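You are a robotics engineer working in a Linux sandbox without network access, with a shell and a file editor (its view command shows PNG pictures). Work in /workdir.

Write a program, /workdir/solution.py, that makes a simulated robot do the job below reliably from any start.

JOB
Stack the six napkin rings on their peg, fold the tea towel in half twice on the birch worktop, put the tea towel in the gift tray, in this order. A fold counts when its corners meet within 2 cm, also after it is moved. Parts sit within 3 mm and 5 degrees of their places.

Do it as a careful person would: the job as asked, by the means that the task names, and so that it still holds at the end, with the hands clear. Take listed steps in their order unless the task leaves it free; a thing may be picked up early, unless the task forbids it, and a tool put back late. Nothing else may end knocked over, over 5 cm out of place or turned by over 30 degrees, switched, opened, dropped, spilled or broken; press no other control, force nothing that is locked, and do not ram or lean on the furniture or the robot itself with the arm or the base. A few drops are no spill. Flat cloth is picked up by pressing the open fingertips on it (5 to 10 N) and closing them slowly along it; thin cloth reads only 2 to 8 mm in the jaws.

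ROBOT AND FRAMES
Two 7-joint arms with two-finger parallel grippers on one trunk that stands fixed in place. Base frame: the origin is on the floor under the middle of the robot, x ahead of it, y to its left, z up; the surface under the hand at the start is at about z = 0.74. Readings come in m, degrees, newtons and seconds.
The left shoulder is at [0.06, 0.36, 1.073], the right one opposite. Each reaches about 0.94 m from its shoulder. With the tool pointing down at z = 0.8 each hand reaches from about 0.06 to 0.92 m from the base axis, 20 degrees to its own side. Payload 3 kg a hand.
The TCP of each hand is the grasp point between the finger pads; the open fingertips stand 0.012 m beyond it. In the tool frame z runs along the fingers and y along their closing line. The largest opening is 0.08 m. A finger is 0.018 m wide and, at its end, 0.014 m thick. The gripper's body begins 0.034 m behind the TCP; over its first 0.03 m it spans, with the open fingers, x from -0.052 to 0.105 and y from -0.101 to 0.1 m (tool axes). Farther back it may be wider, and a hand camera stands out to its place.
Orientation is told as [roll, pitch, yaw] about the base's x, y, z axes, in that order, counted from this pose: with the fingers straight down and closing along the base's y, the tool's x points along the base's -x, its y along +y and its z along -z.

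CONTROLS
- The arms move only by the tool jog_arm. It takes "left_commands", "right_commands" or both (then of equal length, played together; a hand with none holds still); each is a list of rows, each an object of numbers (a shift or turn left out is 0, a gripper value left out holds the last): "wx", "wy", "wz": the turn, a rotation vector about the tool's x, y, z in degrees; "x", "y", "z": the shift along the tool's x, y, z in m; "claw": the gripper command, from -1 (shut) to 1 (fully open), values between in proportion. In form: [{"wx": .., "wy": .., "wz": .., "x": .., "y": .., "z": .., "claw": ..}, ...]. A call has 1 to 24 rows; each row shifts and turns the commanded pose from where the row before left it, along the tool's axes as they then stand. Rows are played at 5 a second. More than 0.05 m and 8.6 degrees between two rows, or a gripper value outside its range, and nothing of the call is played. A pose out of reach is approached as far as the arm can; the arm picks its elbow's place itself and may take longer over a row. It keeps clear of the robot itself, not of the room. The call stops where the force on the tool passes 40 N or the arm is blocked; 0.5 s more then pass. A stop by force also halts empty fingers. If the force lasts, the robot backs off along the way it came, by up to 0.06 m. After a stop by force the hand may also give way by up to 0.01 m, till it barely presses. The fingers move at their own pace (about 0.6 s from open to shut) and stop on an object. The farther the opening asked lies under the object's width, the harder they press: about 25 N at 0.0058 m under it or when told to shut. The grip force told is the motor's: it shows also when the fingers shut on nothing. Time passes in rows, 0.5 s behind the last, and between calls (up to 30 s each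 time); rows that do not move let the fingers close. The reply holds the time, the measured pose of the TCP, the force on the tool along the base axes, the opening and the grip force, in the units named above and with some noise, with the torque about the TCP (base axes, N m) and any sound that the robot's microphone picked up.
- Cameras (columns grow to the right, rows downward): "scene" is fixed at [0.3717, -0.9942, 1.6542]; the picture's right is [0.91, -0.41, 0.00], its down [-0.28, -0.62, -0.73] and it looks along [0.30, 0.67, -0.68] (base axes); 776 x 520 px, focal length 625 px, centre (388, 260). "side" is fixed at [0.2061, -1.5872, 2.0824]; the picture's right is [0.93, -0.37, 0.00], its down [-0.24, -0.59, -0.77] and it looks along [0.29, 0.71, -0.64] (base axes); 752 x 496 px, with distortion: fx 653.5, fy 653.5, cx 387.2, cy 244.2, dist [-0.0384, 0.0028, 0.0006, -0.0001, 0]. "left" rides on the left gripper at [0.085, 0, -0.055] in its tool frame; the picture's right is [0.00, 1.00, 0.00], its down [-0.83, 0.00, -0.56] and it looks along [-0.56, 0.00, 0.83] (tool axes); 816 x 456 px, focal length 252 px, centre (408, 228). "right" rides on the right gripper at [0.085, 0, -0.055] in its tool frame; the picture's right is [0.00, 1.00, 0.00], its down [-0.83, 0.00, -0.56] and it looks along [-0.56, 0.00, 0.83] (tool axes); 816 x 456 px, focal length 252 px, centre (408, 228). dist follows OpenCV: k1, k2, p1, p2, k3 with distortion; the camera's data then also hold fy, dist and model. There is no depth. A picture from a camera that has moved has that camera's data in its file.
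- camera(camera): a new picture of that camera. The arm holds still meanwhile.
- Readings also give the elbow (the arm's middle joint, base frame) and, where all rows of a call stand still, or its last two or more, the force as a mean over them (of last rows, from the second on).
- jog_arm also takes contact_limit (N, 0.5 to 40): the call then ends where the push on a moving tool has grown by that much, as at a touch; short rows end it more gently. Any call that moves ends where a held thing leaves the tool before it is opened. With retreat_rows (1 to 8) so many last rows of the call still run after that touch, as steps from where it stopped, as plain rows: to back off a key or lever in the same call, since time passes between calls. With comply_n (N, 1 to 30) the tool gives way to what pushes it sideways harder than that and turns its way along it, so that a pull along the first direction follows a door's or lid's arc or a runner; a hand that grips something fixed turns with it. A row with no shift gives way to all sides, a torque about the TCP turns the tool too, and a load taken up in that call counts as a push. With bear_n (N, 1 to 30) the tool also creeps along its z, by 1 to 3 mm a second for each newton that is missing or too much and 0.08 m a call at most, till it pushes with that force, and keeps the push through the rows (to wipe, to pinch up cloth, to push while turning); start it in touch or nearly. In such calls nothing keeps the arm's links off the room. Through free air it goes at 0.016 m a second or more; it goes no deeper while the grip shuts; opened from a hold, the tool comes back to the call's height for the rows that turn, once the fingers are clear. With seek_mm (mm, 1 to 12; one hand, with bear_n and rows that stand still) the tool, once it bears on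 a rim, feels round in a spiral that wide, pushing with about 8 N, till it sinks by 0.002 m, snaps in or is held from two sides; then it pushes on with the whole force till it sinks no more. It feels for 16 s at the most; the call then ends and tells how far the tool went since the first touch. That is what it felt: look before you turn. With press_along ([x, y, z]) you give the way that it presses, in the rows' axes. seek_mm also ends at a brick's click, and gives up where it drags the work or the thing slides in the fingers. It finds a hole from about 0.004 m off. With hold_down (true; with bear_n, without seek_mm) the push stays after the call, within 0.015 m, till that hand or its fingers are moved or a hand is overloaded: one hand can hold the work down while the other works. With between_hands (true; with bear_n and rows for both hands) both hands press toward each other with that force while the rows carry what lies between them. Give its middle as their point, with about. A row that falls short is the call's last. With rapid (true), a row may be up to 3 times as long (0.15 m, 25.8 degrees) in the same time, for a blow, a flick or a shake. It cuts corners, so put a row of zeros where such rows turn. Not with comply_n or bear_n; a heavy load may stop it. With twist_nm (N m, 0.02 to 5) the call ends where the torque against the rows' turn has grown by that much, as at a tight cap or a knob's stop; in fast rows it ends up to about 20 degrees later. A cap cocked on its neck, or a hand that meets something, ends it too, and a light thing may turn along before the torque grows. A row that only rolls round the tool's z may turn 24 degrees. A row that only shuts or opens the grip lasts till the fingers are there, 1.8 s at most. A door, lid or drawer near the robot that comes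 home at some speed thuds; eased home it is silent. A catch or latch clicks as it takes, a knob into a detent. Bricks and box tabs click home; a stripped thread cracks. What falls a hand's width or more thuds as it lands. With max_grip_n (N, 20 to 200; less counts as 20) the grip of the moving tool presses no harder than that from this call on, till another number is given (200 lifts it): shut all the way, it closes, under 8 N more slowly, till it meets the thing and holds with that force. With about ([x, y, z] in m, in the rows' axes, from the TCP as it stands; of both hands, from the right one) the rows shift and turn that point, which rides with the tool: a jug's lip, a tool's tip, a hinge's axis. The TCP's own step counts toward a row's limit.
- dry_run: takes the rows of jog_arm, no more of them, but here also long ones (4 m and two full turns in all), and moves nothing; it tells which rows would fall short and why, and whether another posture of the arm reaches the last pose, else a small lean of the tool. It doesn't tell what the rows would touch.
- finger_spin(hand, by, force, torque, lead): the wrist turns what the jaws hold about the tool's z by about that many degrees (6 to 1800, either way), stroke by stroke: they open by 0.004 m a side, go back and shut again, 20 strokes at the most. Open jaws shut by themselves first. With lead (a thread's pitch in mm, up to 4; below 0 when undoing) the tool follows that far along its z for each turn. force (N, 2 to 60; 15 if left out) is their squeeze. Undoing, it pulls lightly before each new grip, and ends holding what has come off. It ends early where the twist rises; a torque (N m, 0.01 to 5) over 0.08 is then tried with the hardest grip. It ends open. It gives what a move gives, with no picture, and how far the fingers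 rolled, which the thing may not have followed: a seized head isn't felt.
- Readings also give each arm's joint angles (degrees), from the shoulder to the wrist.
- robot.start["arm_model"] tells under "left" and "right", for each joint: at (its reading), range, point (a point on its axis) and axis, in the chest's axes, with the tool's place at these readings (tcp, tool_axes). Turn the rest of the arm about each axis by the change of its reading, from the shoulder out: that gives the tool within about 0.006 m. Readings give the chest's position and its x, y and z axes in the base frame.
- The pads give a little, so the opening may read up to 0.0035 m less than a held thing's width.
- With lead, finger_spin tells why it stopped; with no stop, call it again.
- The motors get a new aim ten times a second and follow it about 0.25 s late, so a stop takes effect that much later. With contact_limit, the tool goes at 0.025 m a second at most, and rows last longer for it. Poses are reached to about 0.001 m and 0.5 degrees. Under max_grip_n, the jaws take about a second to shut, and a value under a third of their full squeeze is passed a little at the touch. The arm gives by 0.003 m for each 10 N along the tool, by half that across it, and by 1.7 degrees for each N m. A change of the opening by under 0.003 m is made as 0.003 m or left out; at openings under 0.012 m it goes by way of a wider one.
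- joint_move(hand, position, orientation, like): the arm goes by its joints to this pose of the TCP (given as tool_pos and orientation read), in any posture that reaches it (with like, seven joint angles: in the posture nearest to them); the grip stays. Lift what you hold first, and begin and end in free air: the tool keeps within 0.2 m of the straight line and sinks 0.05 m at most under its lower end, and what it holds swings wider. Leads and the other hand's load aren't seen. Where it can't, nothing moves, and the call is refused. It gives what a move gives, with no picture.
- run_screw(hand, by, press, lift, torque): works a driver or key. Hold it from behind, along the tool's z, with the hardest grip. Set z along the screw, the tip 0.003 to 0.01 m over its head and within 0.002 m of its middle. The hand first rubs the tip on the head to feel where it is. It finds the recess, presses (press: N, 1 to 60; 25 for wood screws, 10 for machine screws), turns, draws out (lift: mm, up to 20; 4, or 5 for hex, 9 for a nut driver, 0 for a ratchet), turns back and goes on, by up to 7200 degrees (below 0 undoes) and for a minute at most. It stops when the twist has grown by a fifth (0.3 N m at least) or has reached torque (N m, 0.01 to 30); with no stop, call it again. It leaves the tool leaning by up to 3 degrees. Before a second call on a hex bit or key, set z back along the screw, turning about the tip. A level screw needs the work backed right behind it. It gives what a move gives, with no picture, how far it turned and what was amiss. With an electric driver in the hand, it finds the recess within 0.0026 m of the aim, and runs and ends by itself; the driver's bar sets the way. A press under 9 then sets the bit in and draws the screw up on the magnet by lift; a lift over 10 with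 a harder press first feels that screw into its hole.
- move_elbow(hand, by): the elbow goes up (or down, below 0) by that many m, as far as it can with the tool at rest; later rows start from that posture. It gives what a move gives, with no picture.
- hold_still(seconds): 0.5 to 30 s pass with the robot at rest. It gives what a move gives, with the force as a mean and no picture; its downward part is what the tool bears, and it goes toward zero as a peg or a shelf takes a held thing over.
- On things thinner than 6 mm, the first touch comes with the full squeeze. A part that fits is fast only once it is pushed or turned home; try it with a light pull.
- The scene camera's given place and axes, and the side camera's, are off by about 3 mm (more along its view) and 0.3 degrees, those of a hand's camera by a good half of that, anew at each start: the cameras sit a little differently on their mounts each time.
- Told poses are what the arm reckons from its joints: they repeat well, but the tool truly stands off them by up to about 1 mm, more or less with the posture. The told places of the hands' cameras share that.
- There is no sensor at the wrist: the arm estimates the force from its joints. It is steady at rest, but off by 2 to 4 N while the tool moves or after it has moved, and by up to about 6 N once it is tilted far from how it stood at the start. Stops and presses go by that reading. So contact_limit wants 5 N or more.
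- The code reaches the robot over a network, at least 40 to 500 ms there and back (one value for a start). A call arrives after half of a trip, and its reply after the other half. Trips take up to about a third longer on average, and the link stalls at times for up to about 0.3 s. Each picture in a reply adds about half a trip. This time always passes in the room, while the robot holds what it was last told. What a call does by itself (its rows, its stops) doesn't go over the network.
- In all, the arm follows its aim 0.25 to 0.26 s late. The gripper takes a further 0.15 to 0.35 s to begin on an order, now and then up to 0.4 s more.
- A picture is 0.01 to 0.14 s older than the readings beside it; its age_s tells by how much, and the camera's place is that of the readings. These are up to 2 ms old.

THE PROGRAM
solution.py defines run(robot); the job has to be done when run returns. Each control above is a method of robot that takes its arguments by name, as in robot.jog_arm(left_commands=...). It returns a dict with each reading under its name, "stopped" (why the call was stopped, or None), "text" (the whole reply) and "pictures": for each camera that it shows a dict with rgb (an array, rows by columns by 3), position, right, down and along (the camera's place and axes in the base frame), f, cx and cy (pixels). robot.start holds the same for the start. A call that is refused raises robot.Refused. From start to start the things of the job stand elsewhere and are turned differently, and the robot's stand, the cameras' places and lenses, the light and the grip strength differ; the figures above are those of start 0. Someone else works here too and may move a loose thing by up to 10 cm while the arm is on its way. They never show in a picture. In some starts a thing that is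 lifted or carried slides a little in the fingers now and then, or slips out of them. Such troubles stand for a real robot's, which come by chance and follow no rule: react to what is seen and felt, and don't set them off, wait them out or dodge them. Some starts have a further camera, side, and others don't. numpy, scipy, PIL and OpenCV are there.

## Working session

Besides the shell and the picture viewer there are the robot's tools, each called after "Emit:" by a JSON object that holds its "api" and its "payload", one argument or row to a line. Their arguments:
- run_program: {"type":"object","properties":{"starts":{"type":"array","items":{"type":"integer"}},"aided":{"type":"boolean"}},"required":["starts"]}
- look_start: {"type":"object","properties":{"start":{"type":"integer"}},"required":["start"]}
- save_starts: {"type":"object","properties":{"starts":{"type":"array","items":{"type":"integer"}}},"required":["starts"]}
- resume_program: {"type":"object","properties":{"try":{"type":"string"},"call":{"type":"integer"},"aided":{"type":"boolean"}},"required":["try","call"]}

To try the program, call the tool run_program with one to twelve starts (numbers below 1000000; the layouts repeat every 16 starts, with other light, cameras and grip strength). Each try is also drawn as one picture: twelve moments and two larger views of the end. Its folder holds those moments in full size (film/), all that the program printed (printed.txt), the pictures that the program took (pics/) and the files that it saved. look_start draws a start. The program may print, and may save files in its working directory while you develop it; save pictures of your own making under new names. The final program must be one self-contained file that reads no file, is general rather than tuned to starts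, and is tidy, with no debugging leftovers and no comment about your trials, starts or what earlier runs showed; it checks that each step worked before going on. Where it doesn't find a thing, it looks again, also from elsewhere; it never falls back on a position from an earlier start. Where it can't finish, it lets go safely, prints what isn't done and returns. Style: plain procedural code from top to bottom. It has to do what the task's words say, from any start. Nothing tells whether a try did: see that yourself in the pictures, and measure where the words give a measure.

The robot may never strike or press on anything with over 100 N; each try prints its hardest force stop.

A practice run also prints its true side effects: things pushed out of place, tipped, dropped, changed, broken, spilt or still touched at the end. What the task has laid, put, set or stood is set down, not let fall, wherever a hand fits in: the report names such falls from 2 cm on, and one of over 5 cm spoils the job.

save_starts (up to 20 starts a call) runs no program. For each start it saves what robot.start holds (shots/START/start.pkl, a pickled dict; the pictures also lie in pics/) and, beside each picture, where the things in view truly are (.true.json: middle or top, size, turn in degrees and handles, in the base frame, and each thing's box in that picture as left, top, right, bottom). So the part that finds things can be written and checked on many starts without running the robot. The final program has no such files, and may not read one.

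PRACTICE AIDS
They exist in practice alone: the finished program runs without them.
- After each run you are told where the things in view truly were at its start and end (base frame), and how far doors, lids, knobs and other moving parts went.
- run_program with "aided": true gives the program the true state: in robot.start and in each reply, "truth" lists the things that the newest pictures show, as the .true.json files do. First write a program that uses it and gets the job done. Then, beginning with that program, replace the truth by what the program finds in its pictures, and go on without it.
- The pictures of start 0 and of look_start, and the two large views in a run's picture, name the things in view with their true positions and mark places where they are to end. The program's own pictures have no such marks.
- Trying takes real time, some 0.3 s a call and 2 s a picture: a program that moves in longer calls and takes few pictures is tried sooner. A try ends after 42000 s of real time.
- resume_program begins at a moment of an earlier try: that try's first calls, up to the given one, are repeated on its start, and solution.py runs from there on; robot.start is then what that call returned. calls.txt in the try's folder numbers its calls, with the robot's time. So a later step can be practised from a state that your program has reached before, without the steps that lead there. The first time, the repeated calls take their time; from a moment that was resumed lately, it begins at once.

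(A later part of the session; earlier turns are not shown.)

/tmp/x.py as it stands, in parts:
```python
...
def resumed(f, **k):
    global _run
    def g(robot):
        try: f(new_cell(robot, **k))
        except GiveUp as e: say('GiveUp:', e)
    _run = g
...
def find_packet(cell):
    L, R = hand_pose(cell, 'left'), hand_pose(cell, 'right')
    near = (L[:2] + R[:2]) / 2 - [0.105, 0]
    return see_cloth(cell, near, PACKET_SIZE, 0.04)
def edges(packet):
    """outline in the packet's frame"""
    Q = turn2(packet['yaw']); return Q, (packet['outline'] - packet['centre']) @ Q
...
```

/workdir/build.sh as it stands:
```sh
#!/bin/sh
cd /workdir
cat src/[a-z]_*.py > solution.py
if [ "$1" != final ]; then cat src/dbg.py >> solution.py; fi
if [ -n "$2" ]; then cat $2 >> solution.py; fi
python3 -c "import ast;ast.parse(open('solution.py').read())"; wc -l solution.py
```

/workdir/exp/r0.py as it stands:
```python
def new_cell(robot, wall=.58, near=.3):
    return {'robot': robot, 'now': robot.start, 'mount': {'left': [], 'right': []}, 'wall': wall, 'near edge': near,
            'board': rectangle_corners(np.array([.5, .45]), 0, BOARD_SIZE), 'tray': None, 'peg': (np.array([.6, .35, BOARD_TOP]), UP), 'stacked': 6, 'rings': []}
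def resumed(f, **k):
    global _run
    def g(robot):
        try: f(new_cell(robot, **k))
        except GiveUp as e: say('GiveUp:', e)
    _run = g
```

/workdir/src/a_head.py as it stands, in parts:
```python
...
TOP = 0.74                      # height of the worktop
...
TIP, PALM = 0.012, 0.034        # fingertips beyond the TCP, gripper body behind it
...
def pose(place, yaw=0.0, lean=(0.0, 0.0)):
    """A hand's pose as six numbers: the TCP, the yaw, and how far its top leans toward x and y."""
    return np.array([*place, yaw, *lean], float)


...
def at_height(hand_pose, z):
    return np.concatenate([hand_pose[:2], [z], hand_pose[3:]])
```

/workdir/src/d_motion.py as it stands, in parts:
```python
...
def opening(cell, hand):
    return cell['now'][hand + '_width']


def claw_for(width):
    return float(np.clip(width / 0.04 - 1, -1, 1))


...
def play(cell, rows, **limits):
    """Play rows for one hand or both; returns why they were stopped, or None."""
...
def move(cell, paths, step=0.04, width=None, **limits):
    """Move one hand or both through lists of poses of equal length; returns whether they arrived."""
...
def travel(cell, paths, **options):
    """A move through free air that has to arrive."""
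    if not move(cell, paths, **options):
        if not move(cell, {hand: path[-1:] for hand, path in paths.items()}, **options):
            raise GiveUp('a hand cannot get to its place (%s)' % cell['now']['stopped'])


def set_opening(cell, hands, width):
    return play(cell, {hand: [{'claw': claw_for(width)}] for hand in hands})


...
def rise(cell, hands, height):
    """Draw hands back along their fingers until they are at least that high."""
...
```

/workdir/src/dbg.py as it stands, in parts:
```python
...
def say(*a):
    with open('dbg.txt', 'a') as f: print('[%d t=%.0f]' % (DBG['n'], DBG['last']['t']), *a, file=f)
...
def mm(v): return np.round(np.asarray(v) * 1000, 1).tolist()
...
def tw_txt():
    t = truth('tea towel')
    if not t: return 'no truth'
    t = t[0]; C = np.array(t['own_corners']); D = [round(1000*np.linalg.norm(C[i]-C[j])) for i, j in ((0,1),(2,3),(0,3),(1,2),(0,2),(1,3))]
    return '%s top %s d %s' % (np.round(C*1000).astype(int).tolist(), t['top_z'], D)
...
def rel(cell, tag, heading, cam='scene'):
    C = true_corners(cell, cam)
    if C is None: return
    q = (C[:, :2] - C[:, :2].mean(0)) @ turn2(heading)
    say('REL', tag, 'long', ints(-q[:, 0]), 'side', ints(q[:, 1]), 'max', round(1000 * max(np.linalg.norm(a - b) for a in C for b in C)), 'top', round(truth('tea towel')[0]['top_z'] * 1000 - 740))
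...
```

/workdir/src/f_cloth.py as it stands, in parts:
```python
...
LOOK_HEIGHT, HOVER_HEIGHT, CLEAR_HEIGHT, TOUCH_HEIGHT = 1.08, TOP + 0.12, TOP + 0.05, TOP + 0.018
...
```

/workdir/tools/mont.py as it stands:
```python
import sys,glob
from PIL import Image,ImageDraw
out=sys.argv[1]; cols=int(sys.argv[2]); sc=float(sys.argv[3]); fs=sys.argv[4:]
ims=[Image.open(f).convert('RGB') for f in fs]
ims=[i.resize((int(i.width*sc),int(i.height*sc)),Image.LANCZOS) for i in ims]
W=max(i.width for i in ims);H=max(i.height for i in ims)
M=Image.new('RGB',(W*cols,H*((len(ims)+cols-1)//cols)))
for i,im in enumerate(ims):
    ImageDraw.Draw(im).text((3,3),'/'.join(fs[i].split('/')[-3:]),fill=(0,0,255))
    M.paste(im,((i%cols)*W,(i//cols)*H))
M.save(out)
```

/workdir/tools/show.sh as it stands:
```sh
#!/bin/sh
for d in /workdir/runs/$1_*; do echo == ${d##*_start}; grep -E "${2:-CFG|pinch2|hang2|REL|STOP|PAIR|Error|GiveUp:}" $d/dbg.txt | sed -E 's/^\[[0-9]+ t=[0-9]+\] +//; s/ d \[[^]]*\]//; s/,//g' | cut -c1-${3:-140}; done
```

View /workdir/view/a.png

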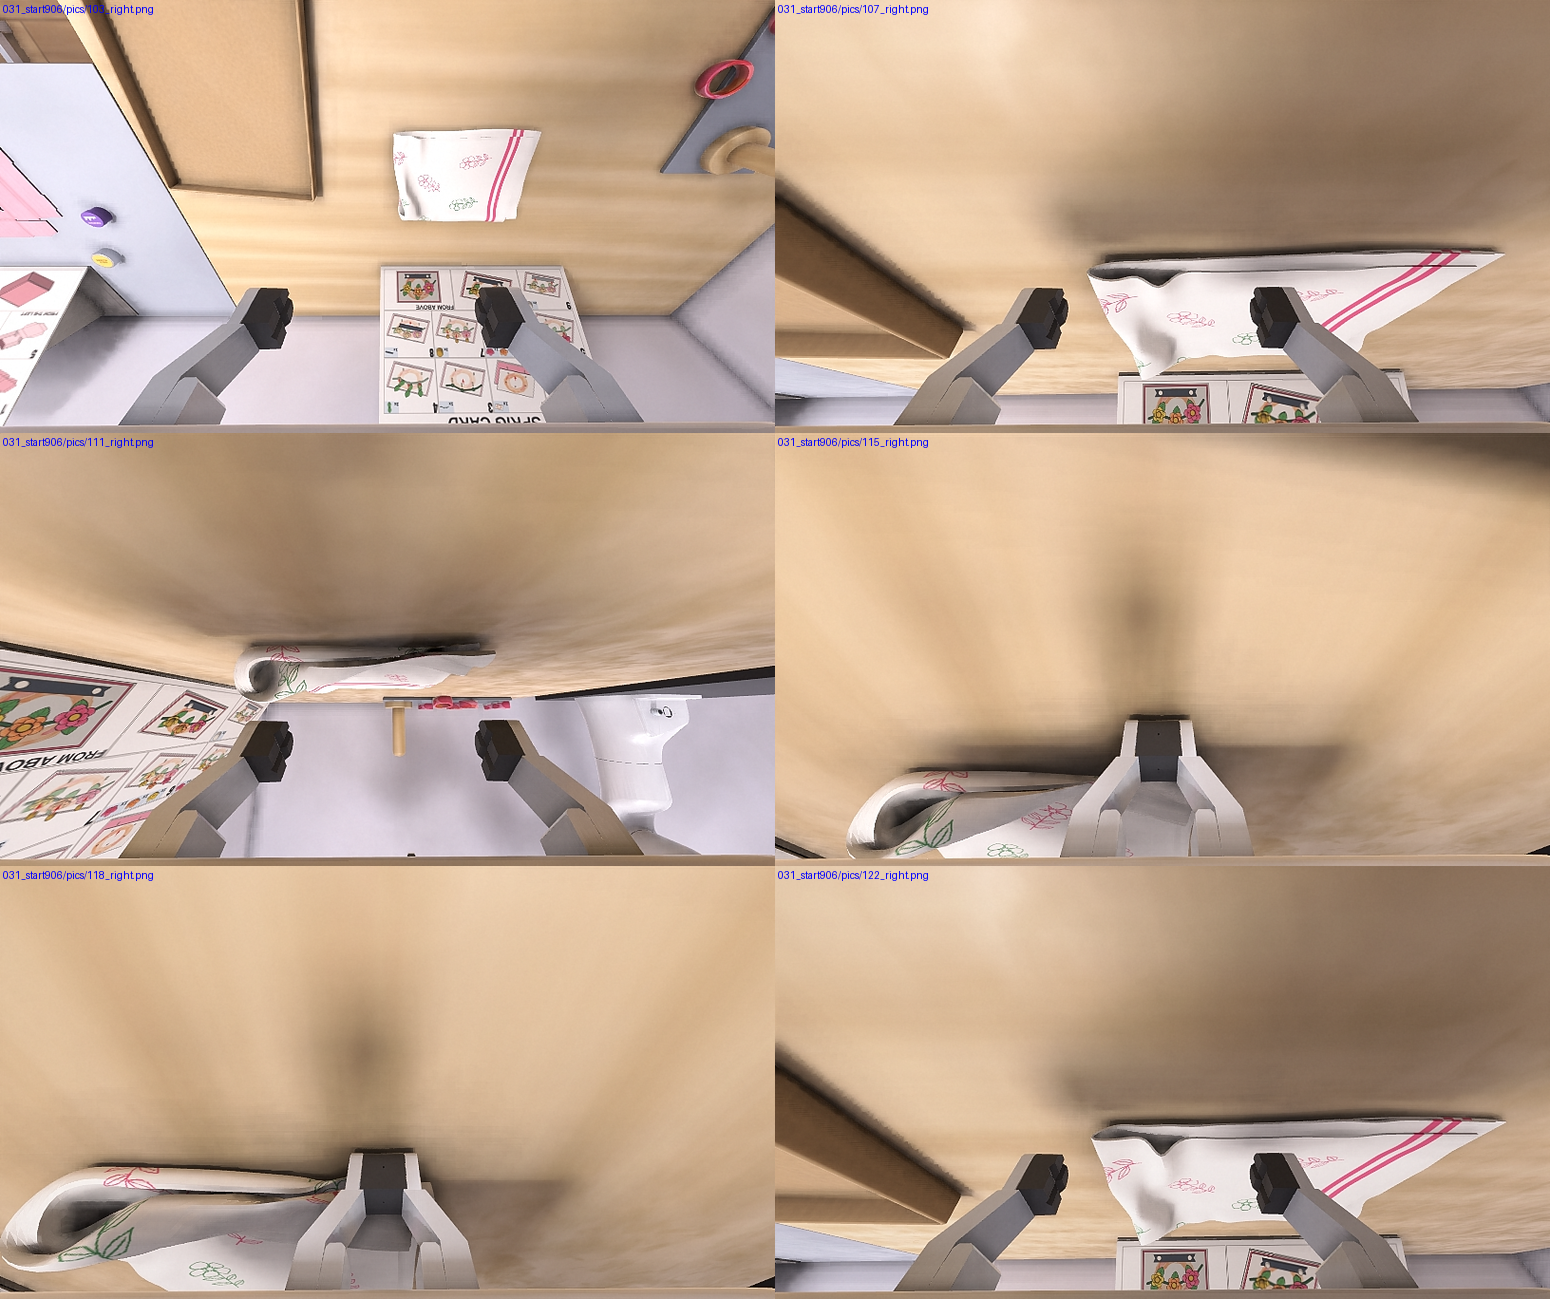

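```bash
cd /workdir; cat >> exp/c0.py <<'EOF'
def push_series(cell, packet, along, z, bys, side=-1):
    Q, q = edges(packet); x0 = np.median(q[(abs(q[:, 1]) < .08) & (q[:, 0] < 0), 0]) + along
    y0 = side * (side * q[abs(q[:, 0] - x0) < .012, 1]).max()
    at = lambda by: pose((*(packet['centre'] + Q @ [x0, y0 + side * (.014 - by)]), TOP + TIP + z), packet['yaw'])
    a = at(-.012)
    travel(cell, {'right': [at_height(a, .9), at_height(a, .79)]}, width=0.0); move(cell, {'right': [a]}, step=.008)
    for by in bys:
        move(cell, {'right': [at(by)]}, step=.003); rel(cell, 'pushed %g %g %g' % (along, z, by), packet['yaw'], 'right'); say(tw_txt())
    move(cell, {'right': [a, at_height(a, .85)]}, step=.01); rel(cell, 'left', packet['yaw'], 'right'); say(tw_txt())
EOF
cat exp/y0.py exp/r0.py exp/c0.py - > /tmp/x.py <<'EOF'
def f(cell):
    cell['near edge'] = .25
    packet = find_packet(cell); rel(cell, 'start', packet['yaw'])
    travel(cell, {'left': [pose((0.55, 0.33, LOOK_HEIGHT))]})
    push_series(cell, packet, .02, .001, [.015, .025, .035, .045, .055])
resumed(f)
EOF
./build.sh dbg /tmp/x.py
```

```text
1536 solution.py
```

Emit:
{"api": "resume_program", "payload": {
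  "try": "029_start906",
  "call": 75,
  "aided": true
}}

```text
start 906: the program ran to its end; ended at 186 s after 22 calls; force stops 0; side effects: none; picture: runs/032_start906/film.png
truly, at the start (base frame, m): napkin ring middle [0.302, 0.423, 0.758], turned 164.0 degrees; napkin ring middle [0.28, 0.531, 0.754], turned 173.0 degrees; napkin ring middle [0.397, 0.393, 0.758], turned -40.0 degrees; napkin ring middle [0.404, 0.497, 0.758], turned -60.0 degrees; napkin ring middle [0.469, 0.359, 0.754], turned -175.0 degrees; napkin ring middle [0.483, 0.531, 0.758], turned 170.0 degrees; tea towel middle [0.664, 0.173, 0.741], its own corners [[0.82, 0.418, 0.741], [0.484, 0.395, 0.752], [0.512, -0.063, 0.741], [0.845, -0.041, 0.747]], 100% lying open; birch worktop top [0.648, 0.09, 0.74], turned -90.0 degrees; gift tray top [0.5, -0.344, 0.744], turned -96.0 degrees; wooden peg middle [0.57, 0.455, 0.818], turned -90.0 degrees; ring board middle [0.453, 0.455, 0.744], turned -90.0 degrees
truly, at the end (base frame, m): napkin ring middle [0.302, 0.423, 0.758], turned 164.0 degrees; napkin ring middle [0.28, 0.531, 0.754], turned 173.0 degrees; napkin ring middle [0.397, 0.393, 0.758], turned -40.0 degrees; napkin ring middle [0.404, 0.497, 0.758], turned -60.0 degrees; napkin ring middle [0.469, 0.359, 0.754], turned -174.0 degrees; napkin ring middle [0.483, 0.531, 0.758], turned 170.0 degrees; tea towel middle [0.628, 0.032, 0.745], its own corners [[0.562, 0.149, 0.741], [0.557, 0.138, 0.746], [0.548, 0.141, 0.744], [0.55, 0.15, 0.743]], 27% lying open; birch worktop top [0.648, 0.09, 0.74], turned -90.0 degrees; gift tray top [0.5, -0.344, 0.744], turned -96.0 degrees; gift tray middle [0.5, -0.344, 0.752], turned -96.0 degrees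; wooden peg middle [0.57, 0.455, 0.818], turned -90.0 degrees; ring board middle [0.453, 0.455, 0.744], turned -90.0 degrees; card leaflet middle [0.942, 0.09, 0.873], turned -90.0 degrees
```

```bash
cd /workdir; cut -c1-150 runs/032_start906/dbg.txt | tail -15; python3 tools/mont.py view/a.png 2 0.7 $(ls runs/032_start906/pics/*right.png | tail -6)
```

```text
[6 t=165] see [168, 230] [631, 30] yaw 1.8 miss 5 [[545, -97], [716, -78], [713, 146], [543, 140]] true [[555, 140, 741], [551, 129, 746], [541, 132, 
[7 t=165] REL start long [-8, -3, 7, 4] side [4, -7, -3, 6] max 16 top 37
[12 t=175] REL pushed 0.02 0.001 0.015 long [-8, -3, 7, 4] side [4, -7, -3, 6] max 16 top 37
[12 t=175] [[555, 140, 741], [551, 129, 746], [541, 132, 744], [543, 141, 743]] top 0.777 d [13, 9, 12, 11, 16, 15]
[14 t=177] REL pushed 0.02 0.001 0.025 long [-7, -3, 6, 5] side [4, -7, -3, 6] max 16 top 37
[14 t=177] [[555, 140, 741], [551, 129, 746], [542, 132, 744], [543, 141, 743]] top 0.777 d [13, 9, 12, 10, 16, 15]
[16 t=178] REL pushed 0.02 0.001 0.035 long [-8, -3, 6, 4] side [4, -7, -3, 6] max 16 top 37
[16 t=178] [[562, 149, 741], [557, 138, 746], [548, 141, 744], [550, 150, 743]] top 0.777 d [13, 9, 12, 10, 16, 14]
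[18 t=180] REL pushed 0.02 0.001 0.045 long [-8, -3, 6, 4] side [4, -7, -3, 6] max 16 top 39
[18 t=180] [[562, 149, 741], [557, 138, 746], [548, 141, 744], [550, 150, 743]] top 0.779 d [13, 9, 12, 10, 16, 14]
[20 t=182] REL pushed 0.02 0.001 0.055 long [-8, -3, 6, 4] side [4, -7, -3, 6] max 16 top 41
[20 t=182] [[562, 149, 741], [557, 138, 746], [548, 141, 744], [550, 150, 743]] top 0.781 d [13, 9, 12, 10, 16, 14]
[22 t=186] REL left long [-8, -3, 6, 4] side [4, -7, -3, 6] max 16 top 36
[22 t=186] [[562, 149, 741], [557, 138, 746], [548, 141, 744], [550, 150, 743]] top 0.776 d [13, 9, 12, 10, 16, 14]
[22 t=186] end, real time 95.58011364936829
```

View /workdir/view/a.png

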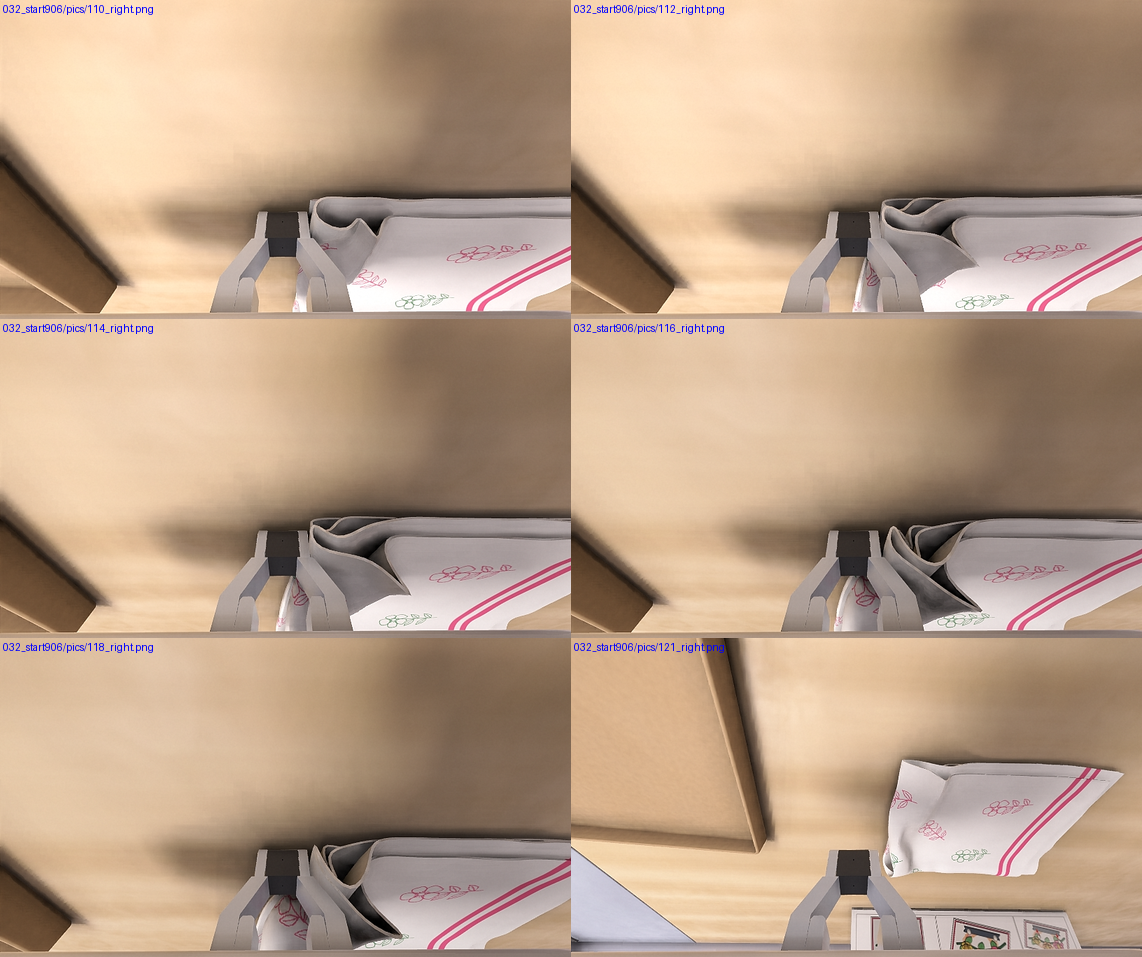

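```bash
cd /workdir; python3 - <<'EOF'
import glob,re,numpy as np
for d in sorted(glob.glob('runs/02[2-9]_*')):
    try: L=open(d+'/dbg.txt').read().splitlines()
    except: continue
    p=[l for l in L if ' pinch2 ' in l and 'across' in l]; r=[l for l in L if 'REL free' in l]; h=[l for l in L if ' hang2 ' in l]
    if not p or not r: continue
    g=lambda l:[np.array(eval(x)) for x in re.findall(r'\[[-\d., ]+\]',l.split('] ',1)[1])]
    a,al,z,w=g(p[-1])[:4]; lo,si=g(r[-1])[:2]
    s=(si[0]+si[3]-si[1]-si[2])/2
    cfg=re.sub(r"[{}' ]",'',L[0].split('CFG')[-1])[:60]
    print(d[5:].replace('start',''),'s %5.1f'%s,'al',al,'d %5.1f'%((al[0]+al[3]-al[1]-al[2])/2),'ac',a,'w',w, 'H' if h else '', g(h[-1])[1] if h else '')
EOF
```

```text
022_298 s   7.0 al [34 28 19 16] d   1.5 ac [ 117 -133 -141  142] w [250 283  30  12 259 274] H [32 13  1  1]
022_302 s   1.5 al [28 27 19 12] d  -3.0 ac [ 126 -132 -137  141] w [258 278  22   9 263 273] H [21 11  0 -7]
022_314 s -28.0 al [ 20  22  12 -17] d -15.5 ac [ 130 -128 -137  128] w [258 267  37  13 267 259] H [  9  18   7 -24]
022_318 s  -1.5 al [33 33 25 23] d  -1.0 ac [ 138 -136 -141  139] w [274 280  10   9 279 275] H [31 24 15 21]
022_330 s  -3.0 al [26 24 17  7] d  -4.0 ac [ 134 -139 -144  121] w [273 265  23   9 278 261] H [18 11 -2 -8]
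022_334 s  -6.0 al [31 29 22 23] d   1.5 ac [ 125 -129 -135  128] w [254 263   9   9 260 257] H [30 27 20 11]
022_346 s -15.0 al [18 22 15 11] d  -4.0 ac [ 135 -128 -133  137] w [263 270   8   9 268 265] H [11 26 19  3]
022_350 s -15.0 al [ 37  35  -1 -25] d -11.0 ac [ 125 -128 -134  122] w [253 257  62  36 262 257] H [ 37  31   3 -14]
022_362 s  -1.5 al [27 25 19 19] d   1.0 ac [ 132 -131 -135  135] w [263 270   9   7 267 266] H [21 23 15 10]
022_366 s   6.0 al [29 27 -9 -6] d   2.5 ac [ 129 -130 -139  129] w [259 268  35  37 270 262] H [ 18   5 -24 -24]
022_378 s  -3.5 al [16 16  8 10] d   1.0 ac [ 138 -136 -143  137] w [274 280   6  11 281 273] H [15 16  8  6]
022_382 s -12.5 al [37 37 28 27] d  -0.5 ac [ 134 -130 -133  134] w [264 267  10   9 267 264] H [28 37 27 15]
023_398 s  -6.0 al [24 27 20 17] d  -3.0 ac [ 135 -129 -134  136] w [264 270   7   9 269 265] H [14 22 16  7]
023_414 s   0.5 al [28 27 21 22] d   1.0 ac [ 139 -141 -144  139] w [280 282   6   6 283 280] H [28 23 18 21]
023_430 s -17.5 al [26 28 23 18] d  -3.5 ac [ 132 -130 -134  135] w [262 269   9   6 266 265] H [18 31 26  9]
023_446 s  -5.0 al [23 27 21 18] d  -3.5 ac [ 137 -129 -133  137] w [266 270   5   7 270 266] H [21 25 11  9]
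023_462 s  -6.0 al [28 25 19 19] d   1.5 ac [ 138 -139 -140  138] w [277 278   9   6 278 277] H [19 24 18 11]
023_478 s  16.5 al [27 29 19  3] d  -9.0 ac [ 162 -137 -151  157] w [298 309  25  18 313 295] H [ 23  22 -96 -59]
024_490 s -11.0 al [21 19 18 18] d   1.0 ac [ 132 -132 -136  134] w [264 270   4   4 268 266] H [15 21 21 10]
024_494 s -12.5 al [23 26 20 15] d  -4.0 ac [ 135 -128 -133  137] w [263 270   8   8 268 265] H [19 30 19 10]
024_506 s   9.5 al [26 21 14 19] d   5.0 ac [ 124 -137 -141  125] w [261 266   7   8 265 262] H [28 19 11 17]
024_510 s  12.0 al [33 22 18 31] d  12.0 ac [ 131 -131 -136  131] w [263 268   3   6 268 263] H [34 22 17 27]
024_522 s   4.5 al [25 29 23 16] d  -5.5 ac [ 138 -136 -141  150] w [274 291  15   8 279 286] H [29 21 11 13]
024_526 s   8.0 al [ 31  25 -19  -9] d   8.0 ac [ 134 -129 -137  136] w [263 273  40  45 276 267] H [ 28  20 -19 -12]
024_538 s  -4.5 al [27 23 23 26] d   3.5 ac [ 128 -137 -144  131] w [265 275   4   7 272 268] H [24 20 20 19]
024_542 s  12.5 al [28 19 11 19] d   8.5 ac [ 122 -138 -144  125] w [260 269  10  10 266 263] H [28 19  7 17]
024_554 s   7.5 al [30 23 19 23] d   5.5 ac [ 136 -131 -132  135] w [267 267   7   4 268 266] H [32 21 21 22]
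024_558 s   9.5 al [26 22 18 24] d   5.0 ac [ 125 -136 -140  127] w [261 267   3   6 265 263] H [28 16 12 21]
024_570 s  -0.5 al [28 27 19 19] d   0.5 ac [ 134 -128 -133  136] w [262 269   9   9 267 264] H [28 26 17 16]
024_574 s  -5.5 al [25 31 26 18] d  -7.0 ac [ 131 -132 -134  132] w [264 266   7   5 265 265] H [17 18  9  8]
025_586 s  13.5 al [29 23 24 28] d   5.0 ac [ 136 -127 -131  137] w [263 268   2   5 267 264] H [25  8  8 20]Traceback (most recent call last):
  File "<stdin>", line 8, in <module>
ValueError: not enough values to unpack (expected 4, got 3)
```

```bash
cd /workdir; cat >> exp/c0.py <<'EOF'
def pull_trial(cell, packet, along, z, w, inset, pulls, lift=.008):
    Q, q = edges(packet); x0 = np.median(q[(abs(q[:, 1]) < .08) & (q[:, 0] < 0), 0]) + along
    y0 = q[abs(q[:, 0] - x0) < .012, 1].min() + inset
    at = lambda dx, dy, h: pose((*(packet['centre'] + Q @ [x0 + dx, y0 + dy]), TOP + TIP + h), packet['yaw'])
    a = at(0, 0, z); R = lambda tag: (rel(cell, tag, packet['yaw'], 'right'), say(tw_txt()[:82], mm(opening(cell, 'right'))))
    travel(cell, {'right': [at_height(a, .9), at_height(a, .79)]}, width=w); move(cell, {'right': [a]}, step=.008); R('down')
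    play(cell, {'right': [{'claw': claw_for(g)} for g in np.arange(w - .008, .011, -.008)] + [{'claw': -1.0}, {}]}); R('shut')
    for dx, dy in pulls:
        move(cell, {'right': [at(dx, dy, z + lift)]}, step=.003); R('pulled %g %g' % (dx, dy))
    set_opening(cell, ['right'], w); rise(cell, ['right'], .83); R('left')
EOF
cat exp/y0.py exp/r0.py exp/c0.py - > /tmp/x.py <<'EOF'
def f(cell):
    cell['near edge'] = .25
    packet = find_packet(cell); rel(cell, 'start', packet['yaw'])
    travel(cell, {'left': [pose((0.55, 0.33, LOOK_HEIGHT))]})
    pull_trial(cell, packet, .025, .007, .06, .025, [(0, -.015), (0, -.025), (0.005, -.035)])
resumed(f)
EOF
./build.sh dbg /tmp/x.py
```

```text
1546 solution.py
```

Emit:
{"api": "resume_program", "payload": {
  "try": "029_start906",
  "call": 75,
  "aided": true
}}

```text
start 906: the program ran to its end; ended at 184 s after 22 calls; force stops 0; side effects: none; picture: runs/033_start906/film.png
truly, at the start (base frame, m): napkin ring middle [0.302, 0.423, 0.758], turned 164.0 degrees; napkin ring middle [0.28, 0.531, 0.754], turned 173.0 degrees; napkin ring middle [0.397, 0.393, 0.758], turned -40.0 degrees; napkin ring middle [0.404, 0.497, 0.758], turned -60.0 degrees; napkin ring middle [0.469, 0.359, 0.754], turned -175.0 degrees; napkin ring middle [0.483, 0.531, 0.758], turned 170.0 degrees; tea towel middle [0.664, 0.173, 0.741], its own corners [[0.82, 0.418, 0.741], [0.484, 0.395, 0.752], [0.512, -0.063, 0.741], [0.845, -0.041, 0.747]], 100% lying open; birch worktop top [0.648, 0.09, 0.74], turned -90.0 degrees; gift tray top [0.5, -0.344, 0.744], turned -96.0 degrees; wooden peg middle [0.57, 0.455, 0.818], turned -90.0 degrees; ring board middle [0.453, 0.455, 0.744], turned -90.0 degrees
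truly, at the end (base frame, m): napkin ring middle [0.302, 0.423, 0.758], turned 164.0 degrees; napkin ring middle [0.28, 0.531, 0.754], turned 173.0 degrees; napkin ring middle [0.397, 0.393, 0.758], turned -40.0 degrees; napkin ring middle [0.404, 0.497, 0.758], turned -60.0 degrees; napkin ring middle [0.469, 0.359, 0.754], turned -174.0 degrees; napkin ring middle [0.483, 0.531, 0.758], turned 170.0 degrees; tea towel middle [0.617, 0.001, 0.745], its own corners [[0.549, 0.126, 0.741], [0.511, 0.051, 0.741], [0.522, 0.097, 0.742], [0.537, 0.126, 0.743]], 27% lying open; birch worktop top [0.648, 0.09, 0.74], turned -90.0 degrees; gift tray top [0.5, -0.344, 0.744], turned -96.0 degrees; gift tray middle [0.5, -0.344, 0.752], turned -96.0 degrees; wooden peg middle [0.57, 0.455, 0.818], turned -90.0 degrees; ring board middle [0.453, 0.455, 0.744], turned -90.0 degrees; card leaflet middle [0.942, 0.09, 0.873], turned -90.0 degrees
```

```bash
cd /workdir; cut -c1-150 runs/033_start906/dbg.txt | tail -15; python3 tools/mont.py view/a.png 2 0.7 $(ls runs/033_start906/pics/*right.png | tail -6)
```

```text
[6 t=165] see [168, 230] [630, 30] yaw 1.8 miss 5 [[545, -97], [716, -78], [713, 146], [543, 139]] true [[555, 140, 741], [551, 129, 746], [541, 132, 
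[7 t=165] REL start long [-8, -3, 7, 4] side [4, -7, -3, 6] max 16 top 37
[11 t=172] REL down long [-8, -3, 7, 4] side [4, -7, -3, 6] max 16 top 37
[11 t=172] [[555, 140, 741], [551, 129, 746], [541, 132, 744], [543, 141, 743]] top 0.777 d [ 60.0
[13 t=176] REL shut long [-14, 15, 1, -2] side [13, -32, 5, 14] max 53 top 37
[13 t=176] [[555, 140, 741], [528, 95, 744], [541, 132, 744], [543, 141, 743]] top 0.777 d [5 3.7
[15 t=178] REL pulled 0 -0.015 long [-17, 19, 3, -5] side [18, -40, 3, 19] max 69 top 37
[15 t=178] [[553, 136, 741], [519, 76, 742], [534, 120, 744], [541, 136, 743]] top 0.777 d [6 3.7
[17 t=180] REL pulled 0 -0.025 long [-18, 20, 4, -6] side [21, -43, 1, 21] max 74 top 36
[17 t=180] [[550, 129, 741], [514, 64, 742], [528, 109, 744], [538, 129, 743]] top 0.776 d [7 3.7
[19 t=181] REL pulled 0.005 -0.035 long [-21, 21, 8, -9] side [26, -49, -2, 26] max 85 top 35
[19 t=181] [[549, 126, 741], [510, 50, 741], [521, 97, 742], [537, 126, 743]] top 0.775 d [85 3.7
[22 t=184] REL left long [-20, 20, 8, -8] side [25, -48, -3, 26] max 84 top 35
[22 t=184] [[549, 126, 741], [511, 51, 741], [522, 97, 742], [537, 126, 743]] top 0.775 d [84 59.7
[22 t=184] end, real time 110.40150046348572
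```

View /workdir/view/a.png

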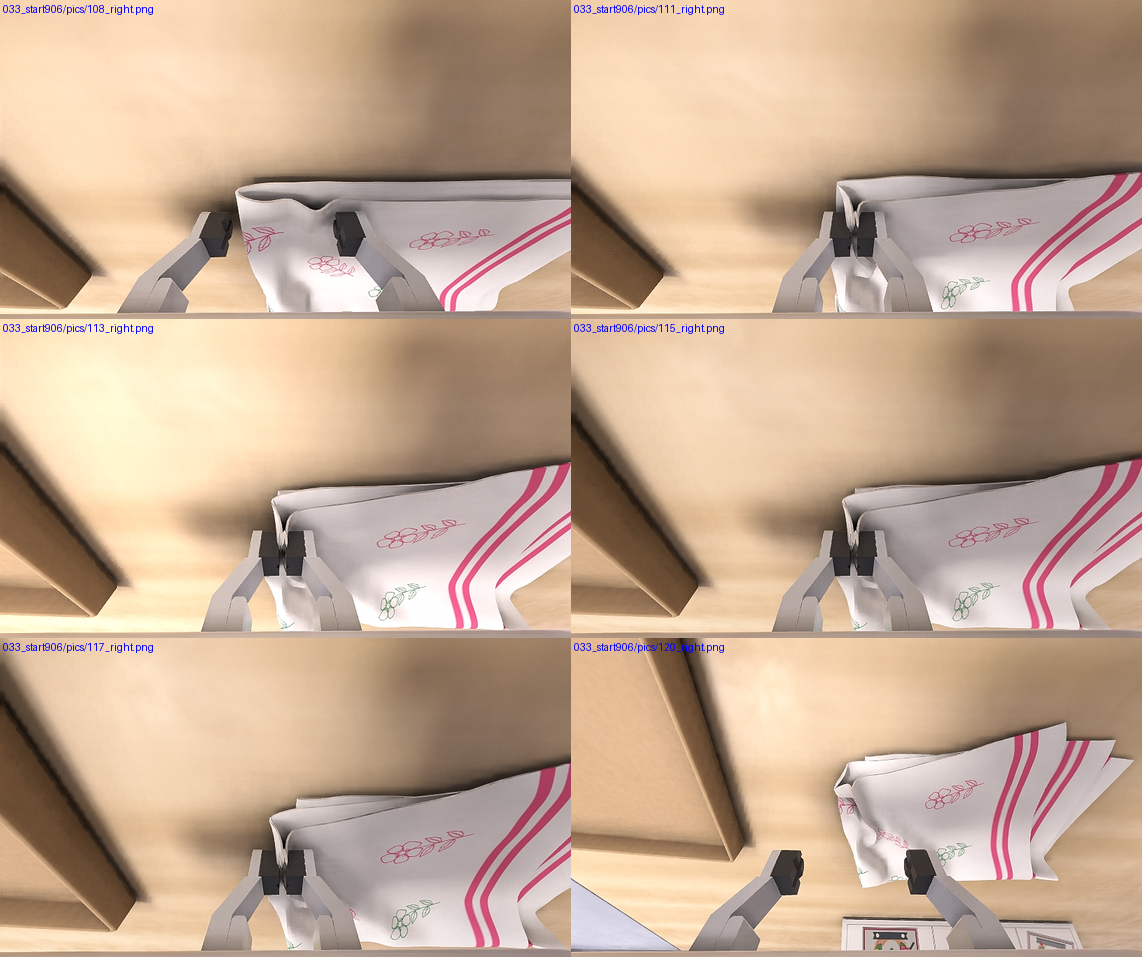

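```bash
cd /workdir; tools/show.sh 029 "REL|^.* T |CFG|GiveUp" 110 | grep -v CFG; tail -12 runs/029_start906/solution.py 2>/dev/null | head -30; ls runs/029_start906
```

```text
== 842
REL free long [54 37 40 -130] side [3 -4 2 -1] max 184 top 38
T 1 0.058 0.08 0.0 w 4.3
REL gripped long [52 36 38 -127] side [7 1 6 -14] max 180 top 36
REL moved long [68 15 20 -104] side [-35 32 45 -43] max 172 top 33
REL end long [70 16 19 -104] side [-35 32 45 -43] max 174 top 39
== 846
REL free long [31 70 76 -176] side [30 25 16 -70] max 265 top 42
T 1 0.05 0.08 0.0 w 3.6
REL gripped long [31 66 73 -169] side [33 25 17 -74] max 259 top 51
REL moved long [56 37 53 -146] side [-12 53 52 -94] max 247 top 52
REL end long [58 39 54 -151] side [-10 53 53 -97] max 254 top 49
== 858
REL free long [84 47 64 -195] side [14 38 33 -85] max 296 top 32
T 1 0.058 0.08 0.0 w 7.4
REL gripped long [80 49 66 -194] side [12 35 29 -75] max 287 top 50
REL moved long [74 51 68 -192] side [7 28 20 -56] max 273 top 54
REL end long [86 49 66 -202] side [7 31 22 -60] max 295 top 38
== 862
REL free long [40 46 50 -137] side [1 0 3 -5] max 187 top 37
T 1 0.05 0.08 0.0 w 7.0
REL gripped long [41 47 50 -138] side [0 -1 3 -3] max 188 top 51
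REL moved long [41 47 49 -138] side [-2 -4 2 4] max 187 top 52
REL end long [41 48 50 -139] side [-1 -5 2 3] max 189 top 42
== 874
REL free long [60 49 50 -158] side [29 27 32 -88] max 248 top 30
T 1 0.058 0.08 0.0 w 6.1
REL gripped long [59 46 48 -153] side [27 27 34 -87] max 240 top 48
REL moved long [59 43 45 -147] side [26 27 39 -92] max 238 top 49
REL end long [61 44 44 -149] side [27 28 40 -95] max 243 top 29
== 878
GiveUp: the towel slipped out of the fingers
== 890
REL free long [79 49 53 -182] side [22 25 28 -77] max 279 top 37
T 1 0.058 0.08 0.0 w 7.6
REL gripped long [74 44 46 -164] side [35 33 36 -104] max 275 top 55
REL moved long [72 43 45 -160] side [31 31 41 -103] max 269 top 53
REL end long [73 43 45 -161] side [34 32 43 -109] max 274 top 44
== 894
REL free long [57 41 48 -147] side [41 48 43 -133] max 269 top 39
T 1 0.05 0.08 0.0 w 8.6
REL gripped long [64 50 55 -169] side [27 37 30 -94] max 262 top 51
REL moved long [67 51 55 -173] side [21 33 25 -79] max 261 top 54
REL end long [72 51 55 -177] side [20 34 27 -81] max 269 top 38
== 906
REL free long [-7 -3 7 5] side [5 -7 -4 5] max 16 top 37
T 1 0.058 0.08 0.0 w 7.2
REL gripped long [-7 -5 6 6] side [6 -10 -3 7] max 20 top 44
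REL moved long [-7 -3 6 4] side [11 -15 -5 8] max 27 top 40
REL end long [-8 0 5 2] side [10 -15 -4 9] max 26 top 33
== 910
REL free long [-13 -3 7 8] side [7 5 -2 -9] max 26 top 29
GiveUp: a hand cannot get to its place (None)
== 922
REL free long [-6 -4 6 4] side [4 -5 -2 4] max 14 top 32
T 1 0.058 0.08 0.0 w 7.7
REL gripped long [-5 -7 6 5] side [5 -9 -1 5] max 19 top 44
REL moved long [-5 -6 5 5] side [6 -10 -1 6] max 20 top 42
REL end long [-5 -5 5 5] side [5 -9 -1 6] max 18 top 38
== 926
REL free long [-3 -5 2 8] side [3 8 -4 -8] max 21 top 25
T 1 0.05 0.08 0.0 w 7.7
REL gripped long [-3 -5 1 7] side [3 9 -3 -8] max 21 top 42
REL moved long [-5 -2 3 4] side [7 5 -7 -5] max 16 top 45
REL end long [-6 -1 3 4] side [7 6 -7 -5] max 17 top 36
def exp(cell):
    k = index(842); say('CFG', k)
    near = to_half(cell)
    if k < 8:
        cfg = [(.03, .045, .022, .055, .004, .010, .05), (.03, .045, .022, .055, .004, .010, 0), (.022, .035, .022, .055, .004, .010, .045), (.04, .055, .022, .055, .004, .012, .06),
               (.03, .045, .015, .03, .004, .014, .05), (.022, .035, .015, .055, .004, .008, 0), (.03, .03, .022, .055, .004, .010, .05), (.045, .06, .022, .04, .004, .010, .07)][k]
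        say('CFG', cfg); near = edge_fold(cell, near, *cfg)
    else:
        cfg = [(.07, -.003), (.085, -.003), (.06, -.003), (.015, -.003)][k - 8]
        say('CFG', cfg); near = ridge_fold(cell, near, *cfg)
    near = pleat_trial(cell, near, 1, (.058, .05)[k % 2], .08, 0.0, 9, .12)
go(exp)
calls.txt
dbg.txt
film
film.png
log.pkl
pics
printed.txt
solution.py
```

```bash
cd /workdir; for d in runs/027_* runs/026_* runs/029_start906; do echo -n "${d##*start} $((${d##*start} % 16)) "; grep -m1 " tray " $d/dbg.txt | cut -d']' -f2-; done; tools/show.sh 027 "REL" 110; tools/show.sh 024 "REL|CFG|grip" 110 | head -70
```

```text
816 0  tray [568, -406] 0.0 [([0.568, -0.409, 0.744], -91.0)]
817 1  tray [484, -486] -10.0 [([0.48, -0.49, 0.744], -101.0)]
818 2  tray [512, -490] -2.0 [([0.512, -0.494, 0.744], -91.0)]
819 3  tray [608, -442] -4.0 [([0.612, -0.445, 0.744], -95.0)]
820 4  tray [580, -398] 6.0 [([0.581, -0.399, 0.744], -83.0)]
821 5  tray [460, -382] 0.0 [([0.46, -0.387, 0.744], -91.0)]
822 6  tray [472, -322] 6.0 [([0.474, -0.325, 0.744], -83.0)]
823 7  tray [504, -470] -12.0 [([0.504, -0.473, 0.744], -101.0)]
825 9  tray [540, -426] -8.0 [([0.538, -0.428, 0.744], -99.0)]
827 11  tray [560, -466] 6.0 [([0.559, -0.47, 0.744], -84.0)]
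829 13  tray [536, -426] 6.0 [([0.535, -0.429, 0.744], -84.0)]
831 15  tray [480, -410] -2.0 [([0.481, -0.414, 0.744], -92.0)]
800 0  tray [568, -406] -2.0 [([0.568, -0.409, 0.744], -91.0)]
801 1  tray [480, -486] -10.0 [([0.48, -0.49, 0.744], -101.0)]
802 2  tray [512, -490] -2.0 [([0.512, -0.494, 0.744], -91.0)]
803 3  tray [612, -442] -4.0 [([0.612, -0.445, 0.744], -95.0)]
804 4  tray [580, -394] 8.0 [([0.581, -0.399, 0.744], -83.0)]
807 7  tray [504, -470] -10.0 [([0.504, -0.473, 0.744], -101.0)]
808 8 811 11  tray [560, -466] 6.0 [([0.559, -0.47, 0.744], -84.0)]
812 12  tray [516, -338] -8.0 [([0.518, -0.337, 0.744], -98.0)]
815 15  tray [484, -410] -2.0 [([0.481, -0.414, 0.744], -92.0)]
906 10  tray [500, -346] -6.0 [([0.5, -0.344, 0.744], -96.0)]
== 816
REL free long [-9 -4 6 6] side [3 0 0 -4] max 17 top 20
REL end long [-4 -13 7 10] side [2 -1 1 -3] max 22 top 34
== 817
REL free long [-5 -7 4 6] side [11 -8 -7 5] max 20 top 24
REL end long [0 -18 9 10] side [11 -9 -7 6] max 32 top 28
== 818
REL free long [-9 -4 6 5] side [7 -6 -3 1] max 18 top 27
REL end long [-4 -15 9 10] side [7 -8 -2 3] max 28 top 33
== 819
REL free long [-10 -6 7 8] side [-6 6 5 -5] max 20 top 27
REL end long [-6 -17 10 13] side [-1 -6 7 1] max 31 top 30
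== 820
REL free long [-5 -6 4 8] side [3 0 -2 -2] max 15 top 32
REL end long [-1 -12 5 8] side [8 -5 -3 0] max 20 top 35
== 821
REL free long [-5 -5 4 7] side [2 -1 -1 -1] max 13 top 27
REL end long [3 -12 4 6] side [2 -4 -1 3] max 19 top 30
== 822
REL free long [-7 -2 4 5] side [5 -3 0 -1] max 13 top 30
REL end long [-6 -5 4 7] side [4 -3 0 -1] max 14 top 28
== 823
REL free long [-5 -6 4 6] side [9 -9 -7 6] max 19 top 26
REL end long [0 -20 9 10] side [9 -9 -6 6] max 34 top 32
== 825
== 827
REL free long [-8 -4 5 5] side [6 -5 -4 2] max 17 top 24
== 829
REL free long [-8 -4 6 8] side [-3 7 5 -10] max 21 top 28
REL end long [-1 -8 2 7] side [-2 4 5 -7] max 19 top 29
== 831
REL free long [-5 -5 5 7] side [1 -2 -1 3] max 14 top 20
REL end long [5 -18 5 8] side [-3 2 -1 2] max 26 top 26
== 490
CFG 45 (0 0 0.02) (1 0.035 0.05 1)
REL free long [-5 -2 3 5] side [-3 6 5 -8] max 16 at [548 125] top 25 w [34.7 34.7]
REL slid long [-6 -2 3 5] side [-3 6 5 -8] max 15 at [464 38] top 26 w [79.7 50.3]
REL gripped long [-5 -1 3 4] side [-2 5 5 -8] max 15 at [463 36] top 35 w [79.7 9.9]
REL in long [33 -17 -41 25] side [22 -52 10 20] max 89 at [418 -181] top 46 w [79.7 9.5]
REL end long [32 -16 -41 25] side [23 -49 6 19] max 88 at [419 -189] top 46 w [79.7 79.9]
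== 494
CFG 0 (-0.004 -0.004 0.02) (1 0.04 0.06 0)
REL free long [-5 -6 4 6] side [-2 11 1 -11] max 25 at [547 130] top 21 w [35.4 35.4]
REL slid long [-5 -5 5 6] side [-2 11 1 -11] max 25 at [453 -117] top 21 w [79.9 59.8]
REL gripped long [-5 -5 4 5] side [1 9 1 -11] max 22 at [451 -139] top 31 w [79.9 9.9]
REL in long [-6 -1 3 4] side [4 7 0 -11] max 18 at [471 -386] top 39 w [79.9 8.5]
REL end long [-5 -1 2 3] side [3 7 1 -11] max 19 at [470 -398] top 35 w [79.9 79.9]
== 506
CFG 0 (0.004 0.004 0.02) (0 0.012 0.045 1)
REL free long [-21 11 19 -10] side [11 -1 -9 -2] max 45 at [546 128] top 21 w [35.3 34.7]
REL slid long [-21 11 19 -9] side [10 0 -8 -1] max 44 at [652 -13] top 21 w [79.7 44.6]
REL gripped long [-21 10 20 -9] side [10 0 -8 -2] max 44 at [653 -14] top 21 w [79.7 10.1]
REL in long [-13 1 19 -8] side [-9 7 -2 4] max 33 at [617 -284] top 33 w [79.7 9.5]
REL end long [-13 2 20 -9] side [-9 7 -2 4] max 34 at [617 -284] top 32 w [79.7 79.7]
== 510
CFG 45 (0 -0.005 0.05) (1 0.035 0.05 0)
REL free long [-9 -1 7 3] side [9 -4 -8 3] max 24 at [550 134] top 30 w [34.7 35.2]
REL slid long [-9 -1 7 3] side [9 -4 -8 3] max 24 at [457 -110] top 31 w [79.6 50.0]
REL gripped long [-11 3 6 2] side [14 -16 -5 8] max 33 at [456 -124] top 50 w [79.6 7.2]
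REL in long [-47 38 37 -27] side [51 -52 -38 39] max 136 at [532 -331] top 52 w [79.6 5.9]
REL end long [-46 36 35 -26] side [50 -49 -37 37] max 130 at [534 -341] top 49 w [79.6 80.0]
== 522
CFG 0 (0 0.005 0.05) (1 0.045 0.07 1)
REL free long [-21 1 10 9] side [11 3 -7 -6] max 36 at [538 128] top 27 w [34.8 35.0]
REL slid long [-21 2 10 9] side [12 3 -7 -7] max 37 at [452 36] top 23 w [79.9 70.1]
REL gripped long [-21 2 10 9] side [13 0 -7 -6] max 37 at [448 31] top 46 w [79.9 7.2]
REL in long [-20 2 9 9] side [16 -3 -7 -5] max 37 at [409 -237] top 49 w [79.9 7.0]
REL end long [-19 3 8 8] side [16 -3 -7 -5] max 36 at [408 -242] top 41 w [79.9 79.4]
== 526
CFG 0 (-0.004 -0.004 0.05) (0 0.022 0.06 1)
REL free long [-8 -4 6 6] side [26 16 -25 -19] max 53 at [546 134] top 33 w [35.0 35.3]
REL slid long [-7 -3 5 6] side [27 16 -25 -18] max 54 at [637 -119] top 33 w [79.4 59.7]
REL gripped long [-7 -4 5 5] side [28 17 -26 -19] max 55 at [637 -119] top 33 w [79.4 11.0]
REL in long [8 -20 -1 13] side [30 11 -25 -16] max 56 at [658 -370] top 33 w [79.4 10.6]
REL end long [8 -20 -1 13] side [30 12 -25 -16] max 56 at [658 -370] top 29 w [79.4 80.2]
== 538
CFG 45 (0.004 0.004 0.05) (1 0.035 0.05 1)
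REL free long [-17 5 14 -3] side [3 3 2 -7] max 31 at [541 127] top 22 w [35.0 35.0]
REL slid long [-17 6 14 -2] side [2 3 3 -8] max 31 at [472 42] top 25 w [80.2 50.2]
REL gripped long [-17 6 14 -2] side [3 1 3 -7] max 31 at [470 40] top 32 w [80.2 7.6]
REL in long [-65 50 54 -39] side [43 -42 -34 32] max 143 at [476 -194] top 47 w [80.2 3.4]
REL end long [-67 53 54 -41] side [41 -40 -32 31] max 145 at [479 -197] top 38 w [80.2 80.2]
== 542
CFG 0 (0 0 0.02) (1 0.04 0.06 0)
REL free long [-22 11 20 -10] side [12 -1 -11 1] max 49 at [550 129] top 27 w [35.0 35.0]
REL slid long [-23 12 21 -9] side [11 -1 -11 0] max 49 at [461 -105] top 25 w [79.7 60.2]
REL gripped long [-23 10 22 -9] side [14 -7 -9 2] max 50 at [464 -133] top 35 w [79.7 7.4]
REL in long [-23 11 22 -10] side [8 -4 -7 3] max 50 at [496 -381] top 39 w [79.7 7.4]
REL end long [-21 10 21 -10] side [1 0 -3 1] max 43 at [500 -392] top 34 w [79.7 79.7]
== 554
CFG 0 (0 -0.005 0.05) (0 0.012 0.045 1)
REL free long [-11 1 8 2] side [10 -4 -4 -3] max 24 at [553 141] top 23 w [35.1 35.1]
REL slid long [-10 1 8 2] side [11 -3 -4 -3] max 23 at [653 -8] top 23 w [80.1 44.4]
REL gripped long [-8 -2 7 3] side [10 -3 -4 -3] max 22 at [652 -10] top 30 w [80.1 5.4]
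REL in long [2 -9 3 5] side [9 0 -5 -5] max 15 at [611 -270] top 34 w [80.1 3.0]
REL end long [2 -8 2 4] side [9 0 -5 -5] max 15 at [611 -270] top 32 w [80.1 80.1]
== 558
CFG 45 (0.004 0.004 0.02) (1 0.035 0.05 0)
REL free long [-21 10 19 -9] side [8 -2 -8 1] max 43 at [546 125] top 22 w [34.8 35.4]
REL slid long [-21 10 20 -9] side [8 -2 -7 1] max 44 at [465 -111] top 22 w [80.0 50.4]
REL gripped long [-22 12 19 -9] side [10 -9 -4 2] max 44 at [464 -127] top 32 w [80.0 9.6]
REL in long [-2 2 15 -15] side [23 -49 -1 28] max 80 at [475 -347] top 53 w [80.0 9.1]
REL end long [-1 0 14 -14] side [24 -50 -3 28] max 80 at [473 -359] top 50 w [80.0 79.7]
```

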